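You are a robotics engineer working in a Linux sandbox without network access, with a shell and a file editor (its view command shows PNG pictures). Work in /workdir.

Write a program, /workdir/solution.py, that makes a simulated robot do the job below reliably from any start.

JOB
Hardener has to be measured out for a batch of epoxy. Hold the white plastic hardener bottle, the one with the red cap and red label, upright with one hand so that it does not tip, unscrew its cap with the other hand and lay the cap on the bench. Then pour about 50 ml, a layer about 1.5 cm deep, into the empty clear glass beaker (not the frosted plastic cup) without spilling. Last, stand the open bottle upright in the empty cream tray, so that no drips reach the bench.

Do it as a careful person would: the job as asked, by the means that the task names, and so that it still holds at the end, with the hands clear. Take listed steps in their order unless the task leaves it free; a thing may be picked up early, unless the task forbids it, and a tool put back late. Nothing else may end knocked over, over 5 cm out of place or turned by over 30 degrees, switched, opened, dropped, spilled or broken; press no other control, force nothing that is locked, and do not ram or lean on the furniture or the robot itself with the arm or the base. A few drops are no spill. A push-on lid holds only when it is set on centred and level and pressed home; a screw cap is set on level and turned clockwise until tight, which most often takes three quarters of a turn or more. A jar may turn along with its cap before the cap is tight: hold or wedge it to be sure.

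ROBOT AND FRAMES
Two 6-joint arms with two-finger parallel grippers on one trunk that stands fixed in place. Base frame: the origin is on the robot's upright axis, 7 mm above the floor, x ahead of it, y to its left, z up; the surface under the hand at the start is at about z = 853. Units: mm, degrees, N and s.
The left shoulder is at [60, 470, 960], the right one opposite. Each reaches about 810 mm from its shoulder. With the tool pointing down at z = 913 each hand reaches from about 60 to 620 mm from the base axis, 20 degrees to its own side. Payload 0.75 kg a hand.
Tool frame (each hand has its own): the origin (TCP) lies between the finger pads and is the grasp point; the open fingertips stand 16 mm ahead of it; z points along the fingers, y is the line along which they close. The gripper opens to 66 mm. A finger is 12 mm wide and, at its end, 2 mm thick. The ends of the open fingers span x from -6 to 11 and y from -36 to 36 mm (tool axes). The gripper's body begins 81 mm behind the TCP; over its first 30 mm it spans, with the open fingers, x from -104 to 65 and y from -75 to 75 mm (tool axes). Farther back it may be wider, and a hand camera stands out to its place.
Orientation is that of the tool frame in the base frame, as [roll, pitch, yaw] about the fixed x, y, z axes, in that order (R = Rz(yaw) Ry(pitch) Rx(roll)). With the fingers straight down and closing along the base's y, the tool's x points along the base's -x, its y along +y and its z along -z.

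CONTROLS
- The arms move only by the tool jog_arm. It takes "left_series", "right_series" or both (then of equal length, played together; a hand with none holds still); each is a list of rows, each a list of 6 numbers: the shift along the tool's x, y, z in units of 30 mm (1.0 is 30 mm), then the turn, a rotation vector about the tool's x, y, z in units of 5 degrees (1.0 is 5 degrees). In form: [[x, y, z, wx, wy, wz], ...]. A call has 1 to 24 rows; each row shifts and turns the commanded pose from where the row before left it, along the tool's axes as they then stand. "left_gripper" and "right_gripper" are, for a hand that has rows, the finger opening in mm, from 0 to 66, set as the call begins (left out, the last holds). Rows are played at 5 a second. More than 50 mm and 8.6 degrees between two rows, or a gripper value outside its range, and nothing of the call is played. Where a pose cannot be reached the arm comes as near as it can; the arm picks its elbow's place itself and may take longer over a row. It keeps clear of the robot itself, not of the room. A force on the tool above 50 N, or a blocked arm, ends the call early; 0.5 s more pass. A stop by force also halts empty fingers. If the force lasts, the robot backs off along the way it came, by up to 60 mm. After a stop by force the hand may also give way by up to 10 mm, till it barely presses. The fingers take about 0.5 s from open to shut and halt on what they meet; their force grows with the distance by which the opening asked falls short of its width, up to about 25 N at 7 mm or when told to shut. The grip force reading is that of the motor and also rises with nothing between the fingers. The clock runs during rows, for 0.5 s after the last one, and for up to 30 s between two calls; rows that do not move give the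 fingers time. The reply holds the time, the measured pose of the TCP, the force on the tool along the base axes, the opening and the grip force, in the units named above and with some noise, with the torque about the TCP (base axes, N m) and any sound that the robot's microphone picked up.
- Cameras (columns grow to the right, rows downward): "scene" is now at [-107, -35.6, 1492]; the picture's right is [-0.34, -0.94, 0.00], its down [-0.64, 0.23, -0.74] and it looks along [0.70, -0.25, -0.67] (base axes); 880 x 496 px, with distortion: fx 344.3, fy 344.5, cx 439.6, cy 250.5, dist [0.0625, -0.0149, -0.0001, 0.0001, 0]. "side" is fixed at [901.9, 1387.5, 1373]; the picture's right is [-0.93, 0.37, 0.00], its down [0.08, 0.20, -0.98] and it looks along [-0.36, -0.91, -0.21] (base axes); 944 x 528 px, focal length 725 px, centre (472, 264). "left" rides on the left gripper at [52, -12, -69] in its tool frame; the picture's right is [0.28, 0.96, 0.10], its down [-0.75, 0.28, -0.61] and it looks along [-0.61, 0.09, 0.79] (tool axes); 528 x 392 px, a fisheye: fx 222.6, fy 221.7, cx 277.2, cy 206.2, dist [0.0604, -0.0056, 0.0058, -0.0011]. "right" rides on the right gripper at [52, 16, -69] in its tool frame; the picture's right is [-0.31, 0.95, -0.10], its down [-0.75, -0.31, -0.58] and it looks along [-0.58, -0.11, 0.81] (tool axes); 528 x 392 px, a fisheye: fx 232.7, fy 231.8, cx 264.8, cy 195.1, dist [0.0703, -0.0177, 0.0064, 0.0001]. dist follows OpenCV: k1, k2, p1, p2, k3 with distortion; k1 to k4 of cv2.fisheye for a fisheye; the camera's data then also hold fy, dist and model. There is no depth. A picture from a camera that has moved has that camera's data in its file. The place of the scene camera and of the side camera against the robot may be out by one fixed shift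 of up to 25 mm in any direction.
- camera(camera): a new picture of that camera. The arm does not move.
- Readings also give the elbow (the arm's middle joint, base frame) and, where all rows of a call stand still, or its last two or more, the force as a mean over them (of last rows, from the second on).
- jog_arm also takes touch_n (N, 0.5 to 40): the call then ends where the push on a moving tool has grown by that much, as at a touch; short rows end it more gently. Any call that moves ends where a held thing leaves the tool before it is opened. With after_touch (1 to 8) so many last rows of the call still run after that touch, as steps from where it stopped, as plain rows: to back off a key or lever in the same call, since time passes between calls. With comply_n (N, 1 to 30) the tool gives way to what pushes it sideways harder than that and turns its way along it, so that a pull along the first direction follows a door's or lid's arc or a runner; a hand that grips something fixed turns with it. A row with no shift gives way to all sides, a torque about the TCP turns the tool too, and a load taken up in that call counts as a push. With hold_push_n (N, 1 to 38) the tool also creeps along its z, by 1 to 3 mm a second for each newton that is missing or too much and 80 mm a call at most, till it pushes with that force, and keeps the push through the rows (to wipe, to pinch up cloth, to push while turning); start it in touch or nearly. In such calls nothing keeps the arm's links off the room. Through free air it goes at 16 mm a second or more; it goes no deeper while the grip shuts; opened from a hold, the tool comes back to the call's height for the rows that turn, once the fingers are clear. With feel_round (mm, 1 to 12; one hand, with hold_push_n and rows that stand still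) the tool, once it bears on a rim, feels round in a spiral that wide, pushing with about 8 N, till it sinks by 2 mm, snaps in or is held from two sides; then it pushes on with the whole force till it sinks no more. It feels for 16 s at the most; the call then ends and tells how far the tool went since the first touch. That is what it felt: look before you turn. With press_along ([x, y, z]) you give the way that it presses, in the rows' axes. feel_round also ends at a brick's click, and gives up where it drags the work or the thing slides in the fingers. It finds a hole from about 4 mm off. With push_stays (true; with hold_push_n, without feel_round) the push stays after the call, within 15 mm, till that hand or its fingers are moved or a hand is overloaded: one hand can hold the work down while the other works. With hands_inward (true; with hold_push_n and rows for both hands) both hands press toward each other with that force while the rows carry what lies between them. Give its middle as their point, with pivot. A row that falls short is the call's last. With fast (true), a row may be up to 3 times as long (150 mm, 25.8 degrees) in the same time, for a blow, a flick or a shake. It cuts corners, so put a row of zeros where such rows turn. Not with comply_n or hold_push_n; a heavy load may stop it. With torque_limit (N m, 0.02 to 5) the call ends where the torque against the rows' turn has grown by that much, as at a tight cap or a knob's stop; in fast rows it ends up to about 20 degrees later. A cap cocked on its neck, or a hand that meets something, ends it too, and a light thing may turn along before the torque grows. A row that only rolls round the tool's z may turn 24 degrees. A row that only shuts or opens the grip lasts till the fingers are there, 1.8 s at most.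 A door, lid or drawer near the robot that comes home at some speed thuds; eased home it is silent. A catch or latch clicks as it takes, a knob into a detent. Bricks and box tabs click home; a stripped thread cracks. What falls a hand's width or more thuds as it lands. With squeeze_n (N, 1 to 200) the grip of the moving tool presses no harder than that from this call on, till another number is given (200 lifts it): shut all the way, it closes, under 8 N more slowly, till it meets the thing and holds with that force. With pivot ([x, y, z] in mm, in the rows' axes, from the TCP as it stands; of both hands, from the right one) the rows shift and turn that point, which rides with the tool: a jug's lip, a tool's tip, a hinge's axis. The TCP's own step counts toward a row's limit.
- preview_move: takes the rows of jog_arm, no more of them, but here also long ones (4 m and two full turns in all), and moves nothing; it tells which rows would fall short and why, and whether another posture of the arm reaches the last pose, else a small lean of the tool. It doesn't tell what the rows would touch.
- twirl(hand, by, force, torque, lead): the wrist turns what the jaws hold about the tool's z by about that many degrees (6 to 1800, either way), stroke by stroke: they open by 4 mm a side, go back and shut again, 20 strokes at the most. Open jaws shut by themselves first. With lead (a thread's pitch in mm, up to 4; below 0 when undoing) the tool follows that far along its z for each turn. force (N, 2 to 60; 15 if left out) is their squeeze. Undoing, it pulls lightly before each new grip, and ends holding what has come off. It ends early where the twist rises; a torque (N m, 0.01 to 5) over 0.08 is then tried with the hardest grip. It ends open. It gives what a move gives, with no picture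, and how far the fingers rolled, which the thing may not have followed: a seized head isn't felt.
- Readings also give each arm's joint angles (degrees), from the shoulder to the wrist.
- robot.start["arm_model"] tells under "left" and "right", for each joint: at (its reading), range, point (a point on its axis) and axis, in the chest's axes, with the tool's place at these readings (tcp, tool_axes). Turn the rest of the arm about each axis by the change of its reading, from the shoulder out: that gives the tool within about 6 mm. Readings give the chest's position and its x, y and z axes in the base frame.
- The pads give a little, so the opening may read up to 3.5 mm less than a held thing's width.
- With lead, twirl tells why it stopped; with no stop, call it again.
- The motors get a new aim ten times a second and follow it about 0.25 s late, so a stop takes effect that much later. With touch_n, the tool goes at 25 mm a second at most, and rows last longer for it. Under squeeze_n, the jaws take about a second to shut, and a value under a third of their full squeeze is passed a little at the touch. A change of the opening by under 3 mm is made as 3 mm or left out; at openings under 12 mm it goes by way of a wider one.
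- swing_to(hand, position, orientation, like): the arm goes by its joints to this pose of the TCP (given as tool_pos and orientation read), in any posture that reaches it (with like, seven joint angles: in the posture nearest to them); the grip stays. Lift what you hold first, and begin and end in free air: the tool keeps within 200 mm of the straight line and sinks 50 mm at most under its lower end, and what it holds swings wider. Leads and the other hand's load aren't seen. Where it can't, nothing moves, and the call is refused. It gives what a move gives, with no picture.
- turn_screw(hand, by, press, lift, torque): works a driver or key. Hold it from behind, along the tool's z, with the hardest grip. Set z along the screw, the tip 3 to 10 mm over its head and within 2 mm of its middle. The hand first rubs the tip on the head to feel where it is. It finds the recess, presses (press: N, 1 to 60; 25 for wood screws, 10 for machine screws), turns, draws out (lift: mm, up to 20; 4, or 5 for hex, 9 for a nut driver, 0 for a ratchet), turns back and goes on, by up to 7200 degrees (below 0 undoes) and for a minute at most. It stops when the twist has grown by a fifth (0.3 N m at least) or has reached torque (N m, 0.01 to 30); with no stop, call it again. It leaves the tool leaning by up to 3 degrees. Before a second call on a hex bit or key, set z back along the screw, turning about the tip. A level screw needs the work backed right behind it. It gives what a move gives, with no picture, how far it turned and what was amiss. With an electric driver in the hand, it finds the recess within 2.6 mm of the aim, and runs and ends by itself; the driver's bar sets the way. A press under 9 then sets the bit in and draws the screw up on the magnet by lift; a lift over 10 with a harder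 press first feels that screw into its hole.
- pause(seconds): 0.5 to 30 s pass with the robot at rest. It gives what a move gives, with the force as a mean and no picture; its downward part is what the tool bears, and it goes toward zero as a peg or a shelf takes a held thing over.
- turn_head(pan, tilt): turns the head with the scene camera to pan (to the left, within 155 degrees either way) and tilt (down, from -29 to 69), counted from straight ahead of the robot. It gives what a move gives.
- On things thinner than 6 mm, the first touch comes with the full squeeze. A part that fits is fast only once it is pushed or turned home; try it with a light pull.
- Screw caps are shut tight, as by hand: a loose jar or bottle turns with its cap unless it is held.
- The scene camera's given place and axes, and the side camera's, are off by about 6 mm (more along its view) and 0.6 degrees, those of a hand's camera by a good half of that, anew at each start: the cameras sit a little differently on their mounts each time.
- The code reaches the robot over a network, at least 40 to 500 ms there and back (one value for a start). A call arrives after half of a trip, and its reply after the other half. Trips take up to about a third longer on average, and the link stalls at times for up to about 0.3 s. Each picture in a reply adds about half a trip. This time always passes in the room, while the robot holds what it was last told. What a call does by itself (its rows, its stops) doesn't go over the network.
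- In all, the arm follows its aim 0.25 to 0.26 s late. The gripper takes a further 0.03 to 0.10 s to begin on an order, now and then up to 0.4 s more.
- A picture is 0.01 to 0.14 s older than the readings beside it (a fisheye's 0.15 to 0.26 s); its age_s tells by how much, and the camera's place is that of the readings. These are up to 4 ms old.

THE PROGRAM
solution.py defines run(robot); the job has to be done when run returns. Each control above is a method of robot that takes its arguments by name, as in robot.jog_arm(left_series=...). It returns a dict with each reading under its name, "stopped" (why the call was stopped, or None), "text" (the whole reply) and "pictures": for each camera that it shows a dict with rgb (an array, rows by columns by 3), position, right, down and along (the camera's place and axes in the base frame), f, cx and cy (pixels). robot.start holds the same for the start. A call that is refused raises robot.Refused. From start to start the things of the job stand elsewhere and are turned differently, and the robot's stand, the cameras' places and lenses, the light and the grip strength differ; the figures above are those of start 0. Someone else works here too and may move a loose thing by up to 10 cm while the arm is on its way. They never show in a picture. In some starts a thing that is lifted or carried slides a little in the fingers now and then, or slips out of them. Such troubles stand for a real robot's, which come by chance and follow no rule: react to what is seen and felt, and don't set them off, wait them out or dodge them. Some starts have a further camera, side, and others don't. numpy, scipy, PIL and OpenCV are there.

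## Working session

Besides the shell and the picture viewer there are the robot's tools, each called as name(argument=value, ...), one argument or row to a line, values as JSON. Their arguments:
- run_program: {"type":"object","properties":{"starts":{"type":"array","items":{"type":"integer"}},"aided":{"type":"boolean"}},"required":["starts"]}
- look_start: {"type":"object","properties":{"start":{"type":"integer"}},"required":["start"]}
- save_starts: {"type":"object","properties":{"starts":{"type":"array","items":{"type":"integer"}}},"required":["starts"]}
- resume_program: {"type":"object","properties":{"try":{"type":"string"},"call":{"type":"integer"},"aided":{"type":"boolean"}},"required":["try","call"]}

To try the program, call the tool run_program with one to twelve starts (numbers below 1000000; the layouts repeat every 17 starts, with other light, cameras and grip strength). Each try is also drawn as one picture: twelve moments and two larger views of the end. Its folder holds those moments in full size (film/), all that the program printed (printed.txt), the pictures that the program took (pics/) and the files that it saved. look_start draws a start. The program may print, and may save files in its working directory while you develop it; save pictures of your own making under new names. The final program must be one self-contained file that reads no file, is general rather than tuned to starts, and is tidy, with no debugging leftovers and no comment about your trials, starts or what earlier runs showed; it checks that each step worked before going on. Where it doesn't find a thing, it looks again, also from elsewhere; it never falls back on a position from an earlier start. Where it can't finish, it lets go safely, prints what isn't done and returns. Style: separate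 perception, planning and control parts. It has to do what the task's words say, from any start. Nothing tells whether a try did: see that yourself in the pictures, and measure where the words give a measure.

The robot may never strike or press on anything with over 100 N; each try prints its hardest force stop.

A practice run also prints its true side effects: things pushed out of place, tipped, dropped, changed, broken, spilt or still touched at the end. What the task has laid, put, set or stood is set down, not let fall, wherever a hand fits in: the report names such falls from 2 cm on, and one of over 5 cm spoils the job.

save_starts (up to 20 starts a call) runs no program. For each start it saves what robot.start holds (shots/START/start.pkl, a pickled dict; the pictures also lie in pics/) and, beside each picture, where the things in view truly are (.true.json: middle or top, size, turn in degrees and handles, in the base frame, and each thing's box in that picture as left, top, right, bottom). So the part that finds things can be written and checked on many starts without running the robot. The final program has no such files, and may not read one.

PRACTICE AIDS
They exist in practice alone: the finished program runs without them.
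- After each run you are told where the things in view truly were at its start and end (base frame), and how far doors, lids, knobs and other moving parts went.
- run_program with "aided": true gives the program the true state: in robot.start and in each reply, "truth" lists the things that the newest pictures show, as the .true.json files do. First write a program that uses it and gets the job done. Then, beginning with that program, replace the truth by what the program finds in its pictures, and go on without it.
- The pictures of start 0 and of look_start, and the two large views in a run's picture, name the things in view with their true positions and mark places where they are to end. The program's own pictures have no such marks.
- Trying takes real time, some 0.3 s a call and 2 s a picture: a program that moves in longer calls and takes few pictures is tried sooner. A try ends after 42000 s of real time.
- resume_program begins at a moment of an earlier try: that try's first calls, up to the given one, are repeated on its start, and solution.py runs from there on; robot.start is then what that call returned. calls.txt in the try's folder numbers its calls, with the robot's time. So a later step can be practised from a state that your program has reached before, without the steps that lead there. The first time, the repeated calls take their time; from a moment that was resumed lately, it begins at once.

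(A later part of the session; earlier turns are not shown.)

```bash
cd /workdir; cat $(ls -d runs/* | tail -1)/dev.txt | cut -c1-200
```

```text
7  right t 107.3 [ 359.7 -370.2  902.1] q [ 17.9  -0.6 122.5   1.6  55.8   1.8] F [2.4, 0.2, 7.2] [-0.06, 0.33, 0.0] w 34.1 25.8
8 32 right t 108.5 [ 360.5 -370.1  899.1] q [ 17.9  -0.1 122.6   1.6  55.2   1.3] F [2.8, 1.2, 7.6] [-0.1, 0.29, -0.02] w 34.1 25.9
       [[[365.0, -370.0, 891.0], 166.0, 1, [883.0, 899.0]]]
9 28 right t 109.9 [ 360.  -370.1  895.2] q [ 17.9   0.3 123.1   1.6  54.4   1.2] F [3.0, 0.2, 6.5] [-0.12, 0.29, -0.04] w 34.1 25.5
       [[[365.0, -370.0, 887.0], 166.0, 1, [879.0, 895.0]]]
10 24 right t 111.3 [ 360.1 -370.3  891. ] q [ 17.9   0.7 123.5   1.6  53.6   1.1] F [2.9, 1.3, 7.0] [-0.13, 0.31, 0.0] w 34.1 26.2
       [[[364.0, -370.0, 883.0], 166.0, 1, [875.0, 891.0]]]
11 20 right t 112.5 [ 359.4 -370.4  887.2] q [ 17.9   1.1 123.9   1.7  52.8   1.1] F [4.1, 1.5, 7.0] [-0.1, 0.28, 0.0] w 34.1 25.8
       [[[364.0, -370.0, 880.0], 166.0, 1, [871.0, 888.0]]]
12 16 right t 113.9 [ 359.8 -370.1  883.6] q [ 18.    1.6 124.1   1.5  52.1   1.2] F [2.0, 0.9, 7.4] [-0.13, 0.33, -0.03] w 34.1 26.3
       [[[364.0, -370.0, 876.0], 166.0, 1, [868.0, 884.0]]]
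13 12 right t 115.3 [ 360.2 -370.1  883.1] q [ 17.9   1.6 124.2   1.6  51.7   1. ] F [4.4, 0.6, 23.2] [0.06, 0.88, 0.11] w 34.1 26.2
       [[[364.0, -370.0, 876.0], 166.0, 1, [867.0, 884.0]]]
14 8 right t 117.1 [ 360.1 -370.3  883.1] q [ 17.9   1.5 124.3   1.6  51.6   0.8] F [-3.0, -1.0, 29.0] [0.02, 0.76, 0.21] w 34.1 25.4
       [[[364.0, -370.0, 876.0], 166.0, 1, [867.0, 884.0]]]
       [[[328.0, -196.0, 941.0], -162.0, 0, [867.0, 1015.0]], [[365.0, -371.0, 875.0], 167.0, 0, [867.0, 883.0]]]
20  left t 127.4 [ 331.8 -201.3 1043.1] q [-69.4  41.3  60.9  -2.9   0.7   5.6] F [-1.4, 3.0, -13.1] [-0.35, -0.18, 0.01] w 55.7 25.2
22  left t 131.2 [ 413.1  138.8 1073.5] q [-58.   -1.8 122.  -60.3 -35.6  52.3] F [9.2, -15.0, -3.3] [0.05, 0.2, -0.27] w 55.7 25.4
  register right 0.34 moved [-1.6 -3.9 -5.3] chi 3.2
     errors [ 0.4  1.2  0.2 -1.4  1.2 -0.8  4.4 -1.4  7.4] rest [ 0.1 -1.5 -2.8] [-0.5  0.9 -0.1]
27  left t 143.2 [ 426.9  175.4 1004.4] q [-51.1   3.  132.9 -34.7 -41.2  65.8] F [1.5, -1.5, 5.3] [0.12, 0.33, -0.26] w 55.7 25.8
       [[[418.0, 182.0, 1002.0], -129.0, 40, [923.0, 1080.0]], [[390.0, 119.0, 914.0], -159.0, 0, [867.0, 962.0]]]
STATE 30
32 44 left t 145.3 [428.1 177.2 989.5] q [-50.7   5.2 133.8 -32.6 -43.3  67.1] F [0.5, -1.7, 5.6] [0.06, 0.49, -0.04] w 55.7 25.3
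       [[[420.0, 184.0, 987.0], -131.0, 44, [910.0, 1064.0]], [[390.0, 119.0, 914.0], -159.0, 0, [867.0, 962.0]]]
34 48 left t 147.1 [429.6 179.6 984.8] q [-49.9   5.9 134.4 -30.3 -44.1  69.6] F [2.1, -3.6, 5.0] [-0.09, 0.27, 0.04] w 55.7 25.8
       [[[421.0, 187.0, 983.0], -133.0, 49, [909.0, 1058.0]], [[390.0, 119.0, 914.0], -159.0, 0, [867.0, 962.0]]]
36 52 left t 148.8 [431.  182.4 981.8] q [-49.7   5.9 134.4 -31.1 -43.5  74.1] F [1.0, 0.7, -12.4] [-0.02, -0.02, -0.05] w 55.7 25.8
       [[[423.0, 191.0, 981.0], -136.0, 52, [908.0, 1054.0]], [[390.0, 119.0, 914.0], -159.0, 0, [867.0, 962.0]]]
38 56 left t 150.6 [431.5 181.3 985.6] q [-49.4   5.7 134.4 -29.5 -43.6  76.6] F [-0.5, -1.4, -13.0] [-0.26, -0.12, 0.18] w 55.7 25.3
       [[[424.0, 190.0, 985.0], -138.0, 56, [915.0, 1055.0]], [[390.0, 119.0, 914.0], -159.0, 0, [867.0, 962.0]]]
40 60 left t 152.4 [433.3 183.6 984.8] q [-49.    5.7 134.4 -29.5 -43.5  81. ] F [-7.2, 7.9, 0.3] [-0.06, 0.14, 0.0] w 55.7 26.2
       [[[426.0, 192.0, 985.0], -142.0, 60, [918.0, 1052.0]], [[390.0, 119.0, 914.0], -159.0, 0, [867.0, 962.0]]]
42 64 left t 154.1 [434.8 185.1 984.8] q [-48.5   5.6 134.4 -28.9 -43.1  84.6] F [-1.2, -1.0, -14.4] [-0.32, -0.27, 0.21] w 55.7 25.5
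       [[[427.0, 194.0, 985.0], -146.0, 64, [921.0, 1050.0]], [[390.0, 119.0, 914.0], -159.0, 0, [867.0, 962.0]]]
44 68 left t 155.9 [434.9 185.4 988.6] q [-48.7   5.1 134.2 -30.1 -42.7  90. ] F [-3.0, 1.4, -14.8] [-0.23, -0.33, 0.09] w 55.7 25.3
       [[[428.0, 195.0, 990.0], -151.0, 68, [929.0, 1050.0]], [[390.0, 119.0, 914.0], -159.0, 0, [867.0, 962.0]]]
46 72 left t 157.7 [437.2 186.2 991.2] q [-48.3   4.9 133.9 -29.6 -42.3  93.5] F [-1.6, -1.5, -13.8] [-0.26, -0.27, 0.24] w 55.7 25.4
       [[[430.0, 195.0, 993.0], -156.0, 72, [936.0, 1050.0]], [[390.0, 119.0, 914.0], -159.0, 0, [867.0, 962.0]]]
51 76 left t 159.9 [436.9 185.8 993.8] q [-48.1   4.3 133.7 -29.5 -41.3  98. ] F [0.1, 2.5, -10.1] [0.15, 0.38, -0.21] w 55.7 25.4
       [[[430.0, 195.0, 996.0], -166.0, 76, [943.0, 1049.0]], [[390.0, 119.0, 914.0], -159.0, 0, [867.0, 962.0]]]
53 80 left t 161.7 [437. 184. 997.] q [-48.2   4.  133.4 -29.5 -40.8 102.1] F [-1.8, 2.1, -15.1] [-0.2, -0.35, 0.08] w 55.7 24.7
       [[[430.0, 193.0, 1000.0], -176.0, 80, [951.0, 1048.0]], [[390.0, 119.0, 914.0], -159.0, 0, [867.0, 962.0]]]
55 84 left t 163.4 [437.4 183.7 999.2] q [-48.3   3.8 133.1 -30.5 -40.4 107. ] F [-1.3, 1.3, -14.7] [-0.2, -0.37, 0.08] w 55.7 25.4
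       [[[431.0, 193.0, 1003.0], 171.0, 83, [958.0, 1047.0]], [[390.0, 119.0, 914.0], -159.0, 0, [867.0, 962.0]]]
60 88 left t 165.7 [ 440.9  186.3 1001.8] q [-47.9   3.7 132.7 -31.1 -40.4 111.6] F [-0.2, 1.5, -14.8] [-0.16, -0.38, 0.07] w 55.7 25.8
       [[[434.0, 195.0, 1005.0], 156.0, 87, [966.0, 1045.0]], [[390.0, 119.0, 914.0], -159.0, 0, [867.0, 962.0]]]
62 92 left t 167.4 [ 437.   180.1 1003.8] q [-48.8   3.4 132.3 -31.5 -39.5 116.3] F [-0.3, 1.1, -13.4] [0.0, 0.03, -0.09] w 55.4 25.3
       [[[431.0, 189.0, 1008.0], 140.0, 91, [970.0, 1047.0]], [[390.0, 119.0, 914.0], -159.0, 0, [867.0, 962.0]]]
64 96 left t 169.2 [ 438.   181.9 1009. ] q [-48.6   2.8 132.2 -31.9 -39.4 120.7] F [-1.4, 1.0, -12.7] [-0.14, -0.22, 0.07] w 55.4 24.9
       [[[432.0, 191.0, 1014.0], 126.0, 95, [971.0, 1057.0]], [[390.0, 119.0, 914.0], -159.0, 0, [867.0, 962.0]]]
       [[[418.0, 181.0, 1000.0], -129.0, 40, [922.0, 1078.0]], [[390.0, 119.0, 914.0], -159.0, 0, [867.0, 962.0]]]
```

```bash
cd /workdir; ls; ls dev runs; ls runs/007_start13 runs/007_start13/pics; cat dev/p00_head.py
```

```text
dev
pics
runs
shots
show_truth.py
solution.py
start0
dev:
base0.py
cal.py
camlib.py
dv.py
e1.py
e2.py
e3.py
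e4.py
fing.py
fing2.py
fing3.py
fing4.py
fr.py
mont.py
p00_head.py
p10_view.py
p50_control.py
prof.py
rec.py
x_common.py

runs:
003_start4
004_start13
004_start4
004_start8
005_start13
006_start13
007_start13
runs/007_start13:
calls.txt
dev.txt
film
film.png
log.pkl
pics
printed.txt
solution.py
state30.py

runs/007_start13/pics:
084_right.json
084_right.png
086_scene.json
086_scene.png
105_right.json
105_right.png
109_left.json
109_left.png
115_right.json
115_right.png
118_left.json
118_left.png
119_right.json
119_right.png
120_scene.json
120_scene.png
122_right.json
122_right.png
124_right.json
124_right.png
126_right.json
126_right.png
128_right.json
128_right.png
131_right.json
131_right.png
133_right.json
133_right.png
135_right.json
135_right.png
137_right.json
137_right.png
138_left.json
138_left.png
139_scene.json
139_scene.png
140_side.json
140_side.png
142_right.json
142_right.png
144_right.json
144_right.png
146_right.json
146_right.png
147_left.json
147_left.png
148_scene.json
148_scene.png
149_side.json
149_side.png
151_right.json
151_right.png
153_right.json
153_right.png
155_right.json
155_right.png
156_left.json
156_left.png
157_scene.json
157_scene.png
158_side.json
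158_side.png
160_right.json
160_right.png
161_scene.json
161_scene.png
162_side.json
162_side.png
"""Measure out hardener: open the bottle, pour 50 ml into the beaker, stand the bottle in the tray.

Units are mm, degrees, N and ml. The parts are: geometry, perception, planning, control, the job.
"""
from dataclasses import dataclass
from functools import cached_property

import cv2
import numpy as np
from scipy.spatial.transform import Rotation

# ======================================================================================
# Geometry
# ======================================================================================

UP = np.array([0.0, 0.0, 1.0])

BOTTLE_RADIUS, BOTTLE_HEIGHT, MOUTH_RADIUS = 30.0, 148.0, 14.5
BOTTLE_PROFILE = ((0, 28), (2, 30), (100, 30), (105, 28.8), (128, 16.5))  # (height, radius)
LABEL_BAND = (78.0, 98.0)
NECK_RING = ((129.5, 17.2), (131.5, 17.2))
CAP_RADIUS, CAP_HEIGHT, CAP_TOP = 18.0, 16.0, 151.5
BEAKER_RADIUS, BEAKER_HEIGHT = 34.5, 94.0
TRAY_HALF, TRAY_HEIGHT, TRAY_CORNER = np.array([85.0, 60.0]), 20.0, 9.0

# The straight edges of an open finger, in the tool frame.
FINGER_EDGES = np.array([
    [[-0.5, 33.0, 15.8], [-23.6, 39.2, -48.9]], [[7.6, 33.0, 16.1], [-1.4, 33.0, 16.1]],
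    [[9.3, 34.8, 16.4], [20.3, 58.4, -38.4]], [[3.1, 35.1, -2.4], [11.3, 38.9, -42.9]],
    [[2.8, 34.9, -2.8], [-15.9, 39.9, -54.7]], [[-16.1, 40.1, -55.4], [11.7, 40.1, -55.6]]])
OPEN = 66.0


def unit(v):
    v = np.asarray(v, float)
    return v / np.maximum(np.linalg.norm(v, axis=-1, keepdims=True), 1e-12)


def turn(vector):
    """Rotation matrix (or matrices) of a rotation vector in degrees."""
    return Rotation.from_rotvec(np.asarray(vector, float), degrees=True).as_matrix()


def turn_vector(matrix):
    return Rotation.from_matrix(matrix).as_rotvec(degrees=True)


def turn_between(a, b):
    """The smallest rotation that takes direction a to direction b."""
    return turn(unit(np.cross(a, b)) * angle_between(a, b))


def angle_between(a, b):
    return float(np.degrees(np.arctan2(np.linalg.norm(np.cross(a, b)), np.dot(a, b))))


def bearing(v):
    return float(np.degrees(np.arctan2(v[1], v[0])))


def level(heading):
    """Horizontal unit vector with the given bearing."""
    return np.array([np.cos(np.radians(heading)), np.sin(np.radians(heading)), 0.0])


def hand_axes(heading, dip, roll=0.0):
    """Tool axes with the fingers along a bearing, dipped below level and rolled about themselves."""
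    return turn([0, 0, heading]) @ turn([0, 90 + dip, 0]) @ turn([0, 0, roll])


def circle(height, radius, count=48):
    a = np.linspace(0, 2 * np.pi, count, endpoint=False)
    return np.c_[radius * np.cos(a), radius * np.sin(a), np.full(count, float(height))]


class Pose:
    """A place and three axes."""

    def __init__(self, place=(0, 0, 0), axes=None):
        self.place = np.array(place, float)
        self.axes = np.eye(3) if axes is None else np.array(axes, float)

    def __matmul__(self, other):
        return Pose(self.outward(other.place), self.axes @ other.axes)

    def inverse(self):
        return Pose(-self.place @ self.axes, self.axes.T)

    def outward(self, points):
        return np.asarray(points, float) @ self.axes.T + self.place

    def inward(self, points):
        return (np.asarray(points, float) - self.place) @ self.axes

    def shifted(self, by):
        return Pose(self.place + by, self.axes)

    @property
    def z(self):
        return self.axes[:, 2]


class Kinematics:
    """Closed form kinematics of an arm: waist, shoulder, elbow, forearm roll, wrist bend, wrist roll."""

    USED = [0, 1, 3, 4, 5, 6]

    def __init__(self, start, hand):
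        model = start["arm_model"][hand]
        shoulder, elbow, wrist = np.array(model["point"])[[1, 3, 5]]
        mirror = np.sign(model["axis"][0][2])
        self.signs = np.array([mirror, 1, 1, mirror, 1, mirror])
        self.limits = np.sort(np.array(model["range"])[self.USED] * self.signs[:, None])
        self.shoulder = shoulder + start["chest position"]
        self.upper, self.fore, self.hand = np.linalg.norm([elbow - shoulder, wrist - elbow, model["tcp"] - wrist], axis=1)
        upper = (elbow - shoulder) @ turn([0, 0, mirror * model["at"][0]])
        self.crook = np.degrees(np.arctan2(upper[0], upper[2])) - model["at"][1]

    def links(self, joints):
        """Elbow, wrist and tool pose."""
        waist = turn([0, 0, joints[0]])
        elbow = self.shoulder + self.upper * (waist @ turn([0, joints[1] + self.crook, 0]))[:, 2]
        forearm = waist @ turn([0, joints[1] + joints[2], 0])
        wrist = elbow + self.fore * forearm[:, 2]
        axes = forearm @ Rotation.from_euler("ZYZ", joints[3:], degrees=True).as_matrix()
        return elbow, wrist, Pose(wrist + self.hand * axes[:, 2], axes)

    def pose(self, joints):
        return self.links(joints)[2]

    def joints(self, pose, spare=0.0):
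        """Joint angles for a tool pose, or None if it is out of reach with that many mm to spare."""
        span = pose.place - self.hand * pose.z - self.shoulder
        length = np.linalg.norm(span)
        if not 100 < length < self.upper + self.fore - spare:
            return None
        lean = angle_between(UP, span)
        near, far = (np.degrees(np.arccos((a * a + length ** 2 - b * b) / (2 * a * length)))
                     for a, b in ((self.upper, self.fore), (self.fore, self.upper)))
        shoulder = lean - near - self.crook
        wrist = (turn([0, 0, bearing(span)]) @ turn([0, lean + far, 0])).T @ pose.axes
        twist = (bearing(wrist[:, 2]) + 90) % 180 - 90
        rest = turn([0, 0, -twist]) @ wrist
        joints = np.array([bearing(span), shoulder, lean + far - shoulder, twist,
                           np.degrees(np.arctan2(rest[0, 2], rest[2, 2])), np.degrees(np.arctan2(rest[1, 0], rest[1, 1]))])
        inside = (joints > self.limits[:, 0] + spare / 5) & (joints < self.limits[:, 1] - spare / 5)
        return joints if inside.all() else None
```

```bash
cd /workdir; cat dev/p10_view.py
```

```text
# ======================================================================================
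# Perception
# ======================================================================================

RED_EDGE, PALE_EDGE, ANY_EDGE, DARK_LINE = range(4)


def blur(image, sigma):
    return cv2.GaussianBlur(image, (0, 0), sigma)


def sample(image, pixels):
    """Bilinear samples at a 2D array of pixels; zero outside of the picture."""
    return cv2.remap(image, np.clip(pixels, -1e4, 1e4).astype(np.float32), None, cv2.INTER_LINEAR)


def gradient(image):
    return np.stack([cv2.Scharr(image, -1, 1, 0), cv2.Scharr(image, -1, 0, 1)], -1) / 32


class View:
    """A picture with its lens and the pose of its camera."""

    def __init__(self, picture, correction=Pose()):
        self.rgb = np.asarray(picture["rgb"], np.float32)
        u, _, vt = np.linalg.svd(np.array([picture[k] for k in ("right", "down", "along")], float).T)
        self.pose = correction @ Pose(picture["position"], u @ vt)
        self.focal = np.array([picture["f"], picture.get("fy", picture["f"])], float)
        self.centre = np.array([picture["cx"], picture["cy"]], float)
        self.fisheye = picture.get("model") == "fisheye"
        self.lens = np.r_[picture.get("dist", []), np.zeros(5)][:5]
        self._blurred = {}

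    def project(self, points):
        x, y, z = np.moveaxis(self.pose.inward(points), -1, 0)
        k = self.lens
        if self.fisheye:
            radius = np.maximum(np.hypot(x, y), 1e-9)
            angle = np.minimum(np.arctan2(radius, z), 1.7)
            s = angle * angle
            gain = angle * (1 + s * (k[0] + s * (k[1] + s * (k[2] + s * k[3])))) / radius
            u, v = x * gain, y * gain
        else:
            x, y = x / np.maximum(z, 1), y / np.maximum(z, 1)
            s = np.minimum(x * x + y * y, 2.5)
            gain = 1 + s * (k[0] + s * (k[1] + s * k[4]))
            u = x * gain + 2 * k[2] * x * y + k[3] * (s + 2 * x * x)
            v = y * gain + 2 * k[3] * x * y + k[2] * (s + 2 * y * y)
        return np.stack([u, v], -1) * self.focal + self.centre

    def shows(self, pixels):
        size = np.array(self.rgb.shape[1::-1])
        return np.all((pixels > 2) & (pixels < size - 3), axis=-1)

    @cached_property
    def _fields(self):
        """For each kind of edge, its direction at every pixel, scaled by its clarity (0 to 1).

        Edges without a bright and a dark side are stored by their doubled angle.
        """
        image = blur(self.rgb, 0.8)
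        red, green, blue = np.moveaxis(image, -1, 0)
        light = blur(image.mean(2), 5)[..., None] + 40
        gx, gy = np.moveaxis(gradient(image), -1, 0)
        spread = np.stack([(gx * gx - gy * gy).mean(2), 2 * (gx * gy).mean(2)], -1)
        spread /= np.sqrt(np.linalg.norm(spread, axis=-1, keepdims=True)) + 1e-6
        bend = gradient(gradient(image.mean(2)))
        valley = np.stack([bend[..., 0, 0] - bend[..., 1, 1], 2 * bend[..., 0, 1]], -1)
        valley *= (bend[..., 0, 0] + bend[..., 1, 1] > 0)[..., None]
        fields = []
        for field, faint in ((-gradient(red - 2 * green + blue), 0.04), (gradient(red - blue), 0.025),
                             (spread, 0.025), (valley, 0.012)):
            field = field / light
            strongest = cv2.dilate(np.linalg.norm(field, axis=-1), np.ones((5, 5), np.uint8))
            fields.append(field / np.hypot(strongest, faint)[..., None])
        return fields

    def edge_match(self, kinds, pixels, normals, sigma=0):
        """How well the picture shows each expected edge; pixels is (tries, edges, 2)."""
        match = np.zeros(pixels.shape[:2], np.float32)
        for kind in np.unique(kinds):
            if (kind, sigma) not in self._blurred:
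                field = self._fields[kind]
                self._blurred[kind, sigma] = blur(field, sigma) * np.float32(np.hypot(1, sigma / 1.2)) if sigma else field
            own = kinds == kind
            nx, ny = normals[own].T
            wanted = np.c_[nx, ny] if kind in (RED_EDGE, PALE_EDGE) else np.c_[nx * nx - ny * ny, 2 * nx * ny]
            match[:, own] = (sample(self._blurred[kind, sigma], pixels[:, own]) * wanted).sum(-1)
        return match


# An outline is an array with one row for each piece of edge: point (3), tangent (3), kind.
# Seen from the eye, the thing lies to the right of the tangent.

def edge_rows(points, tangents, kind):
    return np.c_[points, unit(tangents), np.broadcast_to(kind, len(points))]


def flatten(points, eye, towards):
    """Perspective coordinates of points for an eye that looks at a given place."""
    local = (points - eye) @ turn_between(UP, towards - eye + [1e-3, 0, 0])
    return (1000 * local[:, :2] / np.maximum(local[:, 2:], 1)).astype(np.float32)


def silhouette(cloud, eye, kind, count):
    flat = flatten(cloud, eye, cloud.mean(0))
    hull = cv2.convexHull(flat, returnPoints=False)[:, 0]
    hull = np.r_[hull, hull[0]]
    run = np.r_[0, np.cumsum(np.linalg.norm(np.diff(flat[hull], axis=0), axis=1))]
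    at = (np.arange(count) + 0.5) * run[-1] / count

    def along(s):
        return np.stack([np.interp(s, run, c) for c in cloud[hull].T], -1)

    half = 0.3 * run[-1] / count
    return edge_rows(along(at), along(at + half) - along(at - half), kind)


def outside(outline, cloud, eye):
    """The part of an outline that is not seen against a convex solid."""
    hull = cv2.convexHull(flatten(cloud, eye, cloud.mean(0)))
    flat = flatten(outline[:, :3], eye, cloud.mean(0))
    return outline[[cv2.pointPolygonTest(hull, tuple(map(float, p)), False) < 0 for p in flat]]


def ring(height, radius, kind, count, sense=1):
    points = circle(height, radius, count)
    return edge_rows(points, sense * np.cross(UP, points), kind)


def facing(outline, eye):
    """The part of a ring on an upright cylinder that faces the eye."""
    points = outline[:, :3]
    return outline[(unit(points * [1, 1, 0]) * unit(eye - points)).sum(1) > 0.25]


def lathe(profile):
    return np.vstack([circle(height, radius) for height, radius in profile])


def bottle_outline(eye, capped=True):
    body = lathe(BOTTLE_PROFILE)
    head = lathe(NECK_RING + (((CAP_TOP - CAP_HEIGHT, CAP_RADIUS), (CAP_TOP - 1, CAP_RADIUS), (CAP_TOP, CAP_RADIUS - 1))
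                              if capped else ((BOTTLE_HEIGHT, MOUTH_RADIUS),)))
    sides = outside(silhouette(body, eye, ANY_EDGE, 90), head, eye)
    top = silhouette(head, eye, RED_EDGE if capped else ANY_EDGE, 50)
    if eye[2] < NECK_RING[0][0]:
        top = outside(top, body, eye)
    bands = [facing(ring(height, BOTTLE_RADIUS, RED_EDGE, 48, sense), eye) for height, sense in zip(LABEL_BAND, (-1, 1))]
    return np.vstack([sides, top] + bands)


def beaker_outline(eye):
    walls = silhouette(lathe(((0, BEAKER_RADIUS - 1), (BEAKER_HEIGHT, BEAKER_RADIUS - 1))), eye, ANY_EDGE, 40)
    return np.vstack([ring(BEAKER_HEIGHT, BEAKER_RADIUS, DARK_LINE, 64), walls[walls[:, 2] < BEAKER_HEIGHT - 5]])


def tray_outline(eye):
    corner = np.vstack([circle(height, TRAY_CORNER, 16) for height in (1, TRAY_HEIGHT)])
    reach = TRAY_HALF - TRAY_CORNER
    cloud = np.vstack([corner + [sx * reach[0], sy * reach[1], 0] for sx in (-1, 1) for sy in (-1, 1)])
    return silhouette(cloud, eye, PALE_EDGE, 80)


def finger_outline(eye):
    rows = []
    for side in (-1, 1):
        for a, b in FINGER_EDGES * [1, side, 1]:
            share = np.linspace(0.08, 0.92, int(np.linalg.norm(b - a) / 3.5) + 3)[:, None]
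            rows.append(edge_rows(a + share * (b - a), np.tile(b - a, (len(share), 1)), ANY_EDGE))
    return np.vstack(rows)


def place_outline(view, shape, pose):
    """The visible outline of a thing: its points, their normals in the picture and their kinds."""
    outline = shape(pose.inward(view.pose.place))
    points = pose.outward(outline[:, :3])
    pixels = view.project(points)
    tangents = unit(view.project(points + 0.1 * outline[:, 3:6] @ pose.axes.T) - pixels)
    seen = view.shows(pixels)
    return points[seen], (tangents[:, ::-1] * [1, -1])[seen], outline[seen, 6].astype(int)


def nudged(pose, step, pivot):
    """The pose after a shift (3) and a turn (3) about a pivot."""
    rotation = turn(step[3:])
    return Pose(pivot + rotation @ (pose.place - pivot) + step[:3], rotation @ pose.axes)


def pixel_slopes(view, points, freedom, pivot):
    """Pixels of the points and how they move with each row of freedom."""
    pixels = view.project(points)
    moves = freedom[:, None, :3] + np.cross(np.radians(freedom[:, None, 3:]), points - pivot)
    return pixels, (view.project(points + 1e-3 * moves) - pixels) * 1e3


def search_pose(view, shape, pose, freedom, pivot, rng):
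    """Coarse to fine random search for the pose whose outline lies best on the edges."""
    spread, total = np.eye(len(freedom)), np.zeros(len(freedom))
    for sigma in (6, 4, 2.5, 1.5, 1):
        points, normals, kinds = place_outline(view, shape, pose)
        if len(points) < 12:
            break
        pixels, slopes = pixel_slopes(view, points, freedom, pivot)
        if sigma > 1 and np.sqrt((slopes ** 2).sum(0).mean()) < sigma:
            continue
        best = np.zeros(len(freedom))
        for _ in range(2):
            tries = rng.multivariate_normal(best, spread, 1200)
            score = view.edge_match(kinds, pixels + np.tensordot(tries, slopes, 1), normals, sigma).mean(1)
            elite = tries[np.argsort(0.004 * ((tries + total) ** 2).sum(1) - score)[:40]]
            best, spread = elite[:15].mean(0), 1.6 * np.atleast_2d(np.cov(elite.T)) + 0.01 * spread
        pose, total = nudged(pose, best @ freedom, pivot), total + best
    return pose, total


@dataclass
class Fit:
    pose: Pose
    support: float          # the share of the outline that the picture confirms
    steps: np.ndarray       # how much of each freedom was used
    covariance: np.ndarray  # of the steps


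def fit_pose(view, shape, guess, freedom, pivot=None, attempts=2):
    """Fit a shape to a picture. Each row of freedom is a likely shift (3) and turn (3) from the guess."""
    pivot = guess.place if pivot is None else pivot
    freedom = np.asarray(freedom, float)
    offsets = np.arange(-3, 3.01, 0.125)
    fits = []
    for attempt in range(attempts):
        pose, total = search_pose(view, shape, guess, freedom, pivot, np.random.default_rng(attempt))
        support, certainty = 0.0, np.eye(len(freedom))
        for tolerance in (2.5, 2, 1.5, 1.5, 1.2, 1.2, 1.2):
            points, normals, kinds = place_outline(view, shape, pose)
            if len(points) < 12:
                break
            pixels, slopes = pixel_slopes(view, points, freedom, pivot)
            match = view.edge_match(kinds, pixels + offsets[:, None, None] * normals, normals)
            gaps = offsets[match.argmax(0)]
            weights = np.clip(2 * match.max(0) - 0.5, 0, 1) * np.clip(1 - (gaps / (1.5 * tolerance)) ** 2, 0, 1) ** 2
            rows = (slopes * normals).sum(-1)
            certainty = (rows * weights) @ rows.T + np.eye(len(rows))
            step = np.linalg.solve(certainty, rows @ (weights * gaps) - total)
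            pose, total, support = nudged(pose, step @ freedom, pivot), total + step, float(weights.mean())
        fits.append(Fit(pose, support, total, np.linalg.inv(certainty)))
    return max(fits, key=lambda fit: fit.support)


def together(*things):
    """One shape made of several (shape, pose) pairs."""
    def outline(eye):
        parts = [(shape(pose.inward(eye)), pose) for shape, pose in things]
        return np.vstack([np.c_[pose.outward(rows[:, :3]), rows[:, 3:6] @ pose.axes.T, rows[:, 6]] for rows, pose in parts])
    return outline
```

```bash
cd /workdir; cat dev/p50_control.py
```

```text
# ======================================================================================
# Control
# ======================================================================================

JOINT_PLAY = np.array([0.13, 0.8, 0.33, 0.1, 0.15, 0.2])  # a joint trails its aim by this much when it turns
STILL = [0.0] * 6


class Trouble(Exception):
    """A step that cannot be done."""


class Rig:
    """The robot with its newest readings."""

    def __init__(self, robot):
        self.robot, self.readings = robot, robot.start

    def do(self, control, **arguments):
        self.readings = getattr(self.robot, control)(**arguments)
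        return self.readings

    def picture(self, camera):
        return self.robot.camera(camera=camera)["pictures"][camera]


class Arm:
    """One arm, driven in the frame in which the things are located.

    The hand does not lie where the motors report it. Its camera tells the errors: an offset for each
    joint, a shift of the whole arm, and a small remainder that holds near the place of the last look.
    """

    def __init__(self, rig, hand):
        self.rig, self.hand = rig, hand
        self.kinematics = Kinematics(rig.robot.start, hand)
        self.errors = np.zeros(9)
        self.doubt = np.diag([0.8, 1.0, 1.5, 3.0, 3.0, 3.0, 12.0, 12.0, 12.0])  # rows of likely errors
        self.remainder = Pose()
        self.mount = Pose()  # from the camera's stated seat on the hand to its true one
        self.aim = self.reading
        self.sag = np.zeros(6)
        self.sense = np.zeros(6)  # the way in which each joint turned last

    def read(self, name):
        return self.rig.readings[f"{self.hand}_{name}"]

    @property
    def reading(self):
        return Pose(self.read("tool_pos"), Rotation.from_euler("xyz", self.read("orientation"), degrees=True).as_matrix())

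    @property
    def joints(self):
        coarse = np.array(self.read("joint angles"))[Kinematics.USED] * self.kinematics.signs
        fine = self.kinematics.joints(self.reading)
        return fine if fine is not None and abs(fine - coarse).max() < 3 else coarse

    @property
    def pose(self):
        return self.remainder @ self.pose_with(self.errors)

    @property
    def width(self):
        return self.read("gripper_width")

    def pose_with(self, errors):
        return self.kinematics.pose(self.joints + errors[:6]).shifted(errors[6:])

    def joints_for(self, pose, spare=0.0):
        joints = self.kinematics.joints((self.remainder.inverse() @ pose).shifted(-self.errors[6:]), spare)
        return None if joints is None else joints - self.errors[:6]

    def calibrate_camera(self, picture):
        """Find the camera's true seat from the open fingers in its picture."""
        view = View(picture, self.reading.inverse())
        fit = fit_pose(view, finger_outline, Pose(), np.diag([3.5] * 3 + [0.3] * 3), view.pose.place, 4)
        if fit.support > 0.55:
            self.mount = fit.pose.inverse()
        return fit.support > 0.55

    def look(self):
        return View(self.rig.picture(self.hand), self.pose @ self.mount @ self.reading.inverse())

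    def register(self, *things, least=0.3):
        """Look at (shape, pose) pairs that stand at known places, and learn from it where the hand is."""
        tool = self.pose_with(self.errors)
        moved = [self.pose_with(self.errors - 0.01 * row) for row in self.doubt]
        freedom = [100 * np.r_[m.place - tool.place, turn_vector(m.axes @ tool.axes.T)] for m in moved]
        view = View(self.rig.picture(self.hand), tool @ self.mount @ self.reading.inverse())
        fit = fit_pose(view, together(*things), Pose(), np.vstack([freedom, np.diag([2.0] * 3 + [0.6] * 3)]), tool.place, 4)
        dbg('  register', self.hand, round(fit.support, 2), 'moved', fit.pose.inward(tool.place) - self.pose.place, 'chi', round(np.linalg.norm(fit.steps), 1))
        if fit.support < least:
            return False
        self.errors = self.errors + fit.steps[:9] @ self.doubt
        self.doubt = np.linalg.cholesky(fit.covariance[:9, :9]).T @ self.doubt
        self.remainder = fit.pose.inverse() @ tool @ self.pose_with(self.errors).inverse()
        dbg('     errors', self.errors, 'rest', self.pose.place - self.pose_with(self.errors).place, turn_vector(self.remainder.axes))
        return True

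    def jog(self, rows, **options):
        return self.rig.do("jog_arm", **{f"{self.hand}_series": rows}, **options)

    def grip(self, opening, squeeze=200):
        self.jog([STILL] * 4, **{f"{self.hand}_gripper": float(opening)}, squeeze_n=squeeze)

    def swing(self, goal):
        """Go by the joints, through free air."""
        joints = self.joints_for(goal)
        if joints is None:
            raise Trouble(f"the {self.hand} arm cannot reach {np.round(goal.place)}")
        self.sense = np.sign(joints - self.joints)
        self.aim = self.kinematics.pose(joints + self.sag)
        self.rig.do("swing_to", hand=self.hand, position=self.aim.place.tolist(),
                    orientation=Rotation.from_matrix(self.aim.axes).as_euler("xyz", degrees=True).tolist(),
                    like=np.insert(joints * self.kinematics.signs, 2, 0).tolist())

    def follow(self, path, learn=True, **options):
        """Lead the tool through poses, one a row, with each joint's lag allowed for. Tells why it stopped early."""
        joints, rows, aim, sense, travel = self.joints, [], self.aim, self.sense, np.zeros(6)
        for pose in path:
            following = self.joints_for(pose)
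            if following is None:
                raise Trouble(f"the {self.hand} arm cannot reach {np.round(pose.place)}")
            step = following - joints
            travel = np.where(step * travel > 0, travel + step, step)
            sense = np.where(abs(travel) > 0.08, np.sign(travel), sense)
            joints, last, aim = following, aim, self.kinematics.pose(following + self.sag + sense * JOINT_PLAY)
            rows += rows_between(last, aim)
        rows.append(STILL)
        for first in range(0, len(rows), 24):
            stopped = self.jog(rows[first:first + 24], **options)["stopped"]
            if stopped:
                self.resume()
                return stopped
        self.aim, self.sense = aim, sense
        if learn:
            self.sag = np.clip(self.sag + joints - self.joints, -4, 4)
        return None

    def resume(self):
        """Take up the aim again after the robot has moved or stopped by itself."""
        self.aim = self.kinematics.pose(self.joints + self.sag + self.sense * JOINT_PLAY)

    def move(self, goal, pace=25.0, **options):
        return self.follow(straight(self.pose, goal, pace), **options)

    def settle(self, goal, pace=25.0, tolerance=1.5):
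        for _ in range(4):
            stopped = self.move(goal, pace)
            if stopped or np.linalg.norm(self.pose.place - goal.place) < tolerance:
                break
        return stopped


def between(start, end, share):
    return Pose(start.place + share * (end.place - start.place),
                start.axes @ turn(share * turn_vector(start.axes.T @ end.axes)))


def straight(start, end, pace):
    """Poses on the straight way, about pace mm (or a quarter as many degrees) apart."""
    length = max(np.linalg.norm(end.place - start.place), 4 * np.linalg.norm(turn_vector(start.axes.T @ end.axes)))
    count = max(1, int(np.ceil(length / pace)))
    return [between(start, end, (i + 1) / count) for i in range(count)]


def rows_between(start, end):
    rows = []
    for pose in straight(start, end, 33):
        step = start.inverse() @ pose
        rows.append(np.r_[step.place / 30, turn_vector(step.axes) / 5].tolist())
        start = pose
    return rows
```

```bash
cd /workdir; cat dev/rec.py dev/x_common.py dev/dv.py dev/mont.py dev/e3.py dev/e4.py
```

```text
# ---- development recorder ----
import builtins, pickle, traceback
_L = open('dev.txt', 'w')
def dbg(*a): builtins.print(*a, file=_L, flush=True)
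np.set_printoptions(precision=1, suppress=True, linewidth=200)
class Rec:
    def __init__(s, r): s._r = r; s.start = r.start; s.Refused = r.Refused; s.log = [('start', {}, s.pack(r.start))]; s.truth = {}; s.note(r.start)
    def pack(s, r):
        r = dict(r); r['pictures'] = {c: dict(p, rgb=cv2.imencode('.png', p['rgb'])[1]) for c, p in r.get('pictures', {}).items()}; return r
    def note(s, r): s.truth.update({t['name']: t for t in r.get('truth') or []})
    def __getattr__(s, name):
        def f(**k):
            r = getattr(s._r, name)(**k); s.log.append((name, k, s.pack(r))); s.note(r)
            if r.get('stopped'): dbg('  STOP', len(s.log) - 1, name, r['stopped'])
            for key in r:
                if 'sound' in key or 'heard' in key: dbg('  SOUND', len(s.log) - 1, r[key])
            return r
        return f
_run = run
def run(robot):
    global REC
    REC = Rec(robot)
    try: _run(REC)
    except BaseException: dbg(traceback.format_exc()); raise
    finally: pickle.dump(REC.log, open('log.pkl', 'wb'))
def show(a,tag=''):
    dbg(len(REC.log)-1,tag,a.hand,'t',a.rig.readings['time_s'],a.pose.place,'q',a.joints,'F',a.read('force'),a.read('wrist_torque'),'w',a.width,a.read('grip_force'))
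def tshow(*names):
    dbg('      ',[[v for k,v in REC.truth[n].items() if k not in('name','size')] for n in names or ('hardener bottle','hardener bottle cap')])
def tpose(n):
    t=REC.truth[n]; return Pose([*t['centre'][:2],t['foot_top_z'][0]],turn([0,0,t['yaw']]))
def save_state(*arms):
    dbg('STATE',len(REC.log)-1); open(f'state{len(REC.log)-1}.py','w').write('STATE='+repr([{k:([v.place.tolist(),v.axes.tolist()] if isinstance(v,Pose) else v.tolist()) for k,v in a.__dict__.items() if isinstance(v,(Pose,np.ndarray))} for a in arms])+'\n')
def load_state(*arms):
    for a,s in zip(arms,STATE):
        for k,v in s.items(): setattr(a,k,Pose(*v) if isinstance(getattr(a,k),Pose) else np.array(v))
import sys,glob,pickle,json,os,time
sys.path.insert(0,'/workdir/dev')
for _f in sorted(glob.glob('/workdir/dev/p[0-9][0-9]_*.py')): exec(compile(open(_f).read(),_f,'exec'))
from mont import mont
np.set_printoptions(precision=1,suppress=True,linewidth=200)
def tool(r,h): return Pose(r[h+'_tool_pos'],Rotation.from_euler('xyz',r[h+'_orientation'],degrees=True).as_matrix())
def truth_of(r): return {t['name']:t for t in r['truth']}
def tpose(t): return Pose([*t['centre'][:2],t['foot_top_z'][0]],turn([0,0,t['yaw']]))
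def overlay(view,items,S=2,crop=None,text=None):
    im=cv2.resize(view.rgb.astype(np.uint8)[...,::-1],None,fx=S,fy=S,interpolation=cv2.INTER_CUBIC); allp=[]
    for shape,pose in items:
        P,N,K=place_outline(view,shape,pose); px=(view.project(P)+0.5)*S-0.5; allp.append(px)
        for p,n,k in zip(px,N,K):
            cv2.circle(im,tuple(np.round(p*16).astype(int)),16,[(0,255,0),(255,0,0),(255,0,255),(0,255,255)][k],-1,cv2.LINE_AA,4)
    if crop is not None and len(np.vstack(allp)):
        a=np.vstack(allp); c=(a.min(0)+a.max(0))/2; h=int((a.max(0)-a.min(0)).max()/2+crop*S)
        im=cv2.getRectSubPix(im,(2*h,2*h),(float(c[0]),float(c[1])))
    if text: cv2.putText(im,text,(5,int(im.shape[0]/16)),0,im.shape[0]/600,(0,255,0),max(1,im.shape[0]//350))
    return im
import sys,glob,cv2,numpy as np
# usage: mont.py cols width out files...
def mont(ims,cols,w,out):
    h=max(int(i.shape[0]*w/i.shape[1]) for i in ims)
    rows=(len(ims)+cols-1)//cols
    W=np.zeros((rows*h,cols*w,3),np.uint8)
    for i,im in enumerate(ims):
        im=cv2.resize(im,(w,int(im.shape[0]*w/im.shape[1])),interpolation=cv2.INTER_AREA if im.shape[1]>w else cv2.INTER_CUBIC)
        W[i//cols*h:i//cols*h+im.shape[0],i%cols*w:i%cols*w+w]=im
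    cv2.imwrite(out,W)
if __name__=='__main__':
    ims=[]
    for f in sys.argv[4:]:
        im=cv2.imread(f); cv2.putText(im,f.split('/')[-1][:-4],(5,18),0,0.6,(0,255,0),2); ims.append(im)
    mont(ims,int(sys.argv[1]),int(sys.argv[2]),sys.argv[3])
def run(robot):
    rig=Rig(robot); L,R=Arm(rig,'left'),Arm(rig,'right'); T=REC.truth
    for a in (L,R): a.calibrate_camera(robot.start['pictures'][a.hand])
    B=Pose(tpose('hardener bottle').place); b=B.place; K=tpose('lab beaker')@Pose([-2,0,0]); k=K.place; Y=tpose('finished tray')
    W=[(bottle_outline,B),(beaker_outline,K),(tray_outline,Y)]
    R.register(*W)
    R.swing(Pose([330,-470,1130],hand_axes(0,75)))
    hd=bearing(k-L.kinematics.shoulder); L.swing(Pose(k-100*level(hd)+[0,0,220],hand_axes(hd,60))); L.register(*W)
    hd=bearing(b-L.kinematics.shoulder); u=level(hd); A=hand_axes(hd,8)
    L.swing(Pose(b-u*85+[0,0,180],A))
    L.move(Pose(b-u*85+[0,0,85],A)); show(L); L.register(W[0])
    for d in (55,25):
        g=Pose(b-u*d+[0,0,78],A)
        L.settle(g,10); dbg('err',L.pose.place-g.place,turn_vector(g.axes.T@L.pose.axes)); show(L)
        L.register(W[0])
    g=Pose(b+u*3+[0,0,78],A); L.move(g,8); dbg('err',L.pose.place-g.place); show(L); L.register(W[0]); tshow()
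    L.grip(0,6); L.grip(0); show(L); tshow()
    v=L.look(); f=fit_pose(v,bottle_outline,B,np.diag([3,3,3,2,2,0])[:5],L.pose.place); dbg('held',f.pose.place,f.pose.z*57,f.support)
    hr=hd+180
    R.swing(Pose(b+[0,0,200],hand_axes(hr,90))); show(R); R.register(W[0])
    g=Pose(b+[0,0,175],hand_axes(hr,90,45)); R.settle(g); R.register(W[0])
    g=Pose(b+[0,0,154],hand_axes(hr,90,45)); R.settle(g,8); show(R); R.register(W[0])
    save_state(L,R)
    for i in range(9):
        R.grip(0)
        R.jog([[0,0,-0.125/30,0,0,-3]]*6+[STILL]); show(R); tshow()
        if i in (0,4,8): L.look()
        if i==8: break
        R.grip(46)
        R.jog([[0,0,0,0,0,4.5]]*4+[STILL])
    R.resume(); R.move(R.pose.shifted([0,0,12]),3); show(R); show(L); tshow(); L.look(); R.look()
    save_state(L,R)
def run(robot):
    rig=Rig(robot); L,R=Arm(rig,'left'),Arm(rig,'right'); load_state(L,R)
    rig.do('turn_head',pan=0,tilt=48); rig.picture('scene')
    B=Pose(tpose('hardener bottle').place); b=B.place; K=tpose('lab beaker')@Pose([-2,0,0]); k=K.place; Y=tpose('finished tray'); zb=b[2]
    held=L.pose.inverse()@B
    R.move(R.pose.shifted([0,0,20]))
    c=np.array([360,-370,zb]); A=hand_axes(bearing(c-R.kinematics.shoulder),90)
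    R.move(Pose(c+[0,0,185],R.pose.axes)); R.move(Pose(c+[0,0,185],A)); R.settle(Pose(c+[0,0,36],A)); show(R)
    for z in range(32,6,-4):
        R.move(Pose(c+[0,0,z],A),2,learn=False); show(R,z); tshow('hardener bottle cap')
    R.grip(50); R.move(Pose(c+[0,0,60],A),8); R.grip(66); R.look(); tshow()
    R.move(Pose(c+[0,0,230],A))
    L.move(L.pose.shifted([0,0,120]),15); show(L); L.look()
    def pour(roll,hd=-25,dip=8):
        axes=hand_axes(hd,dip,roll); bt=Pose(axes=axes)@held; ax=bt.z; tilt=angle_between(ax,UP)
        out=unit(level(hd-90)*0.01+ax*[1,1,0]); down=out*np.cos(np.radians(tilt))-UP*np.sin(np.radians(tilt))
        lip=bt.outward([0,0,148])+down*14.5
        h=np.interp(tilt,[0,30,45,60,75,90,120],[175,120,62,44,35,26,20])
        return Pose(k+UP*(95+h)-8*out-lip,axes)
    L.move(pour(0)); show(L)
    w=Pose(k-level(70)*130+[0,0,55],hand_axes(70,55))
    R.move(w.shifted([0,0,150])); R.settle(w); R.register((beaker_outline,K)); 
    L.follow([pour(r) for r in np.arange(2,41,2)]); show(L); L.look(); R.look(); rig.picture('scene'); tshow('hardener bottle','lab beaker')
    save_state(L,R)
    for r in range(44,97,4):
        L.follow([pour(x) for x in np.arange(r-3,r+.1,1)]); R.look(); show(L,r); tshow('hardener bottle','lab beaker')
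        if r in (72,84,96): L.look(); rig.picture('scene'); rig.picture('side')
    L.follow([pour(r) for r in np.arange(92,39,-4)]); R.look(); rig.picture('scene'); rig.picture('side'); tshow('hardener bottle','lab beaker')
```

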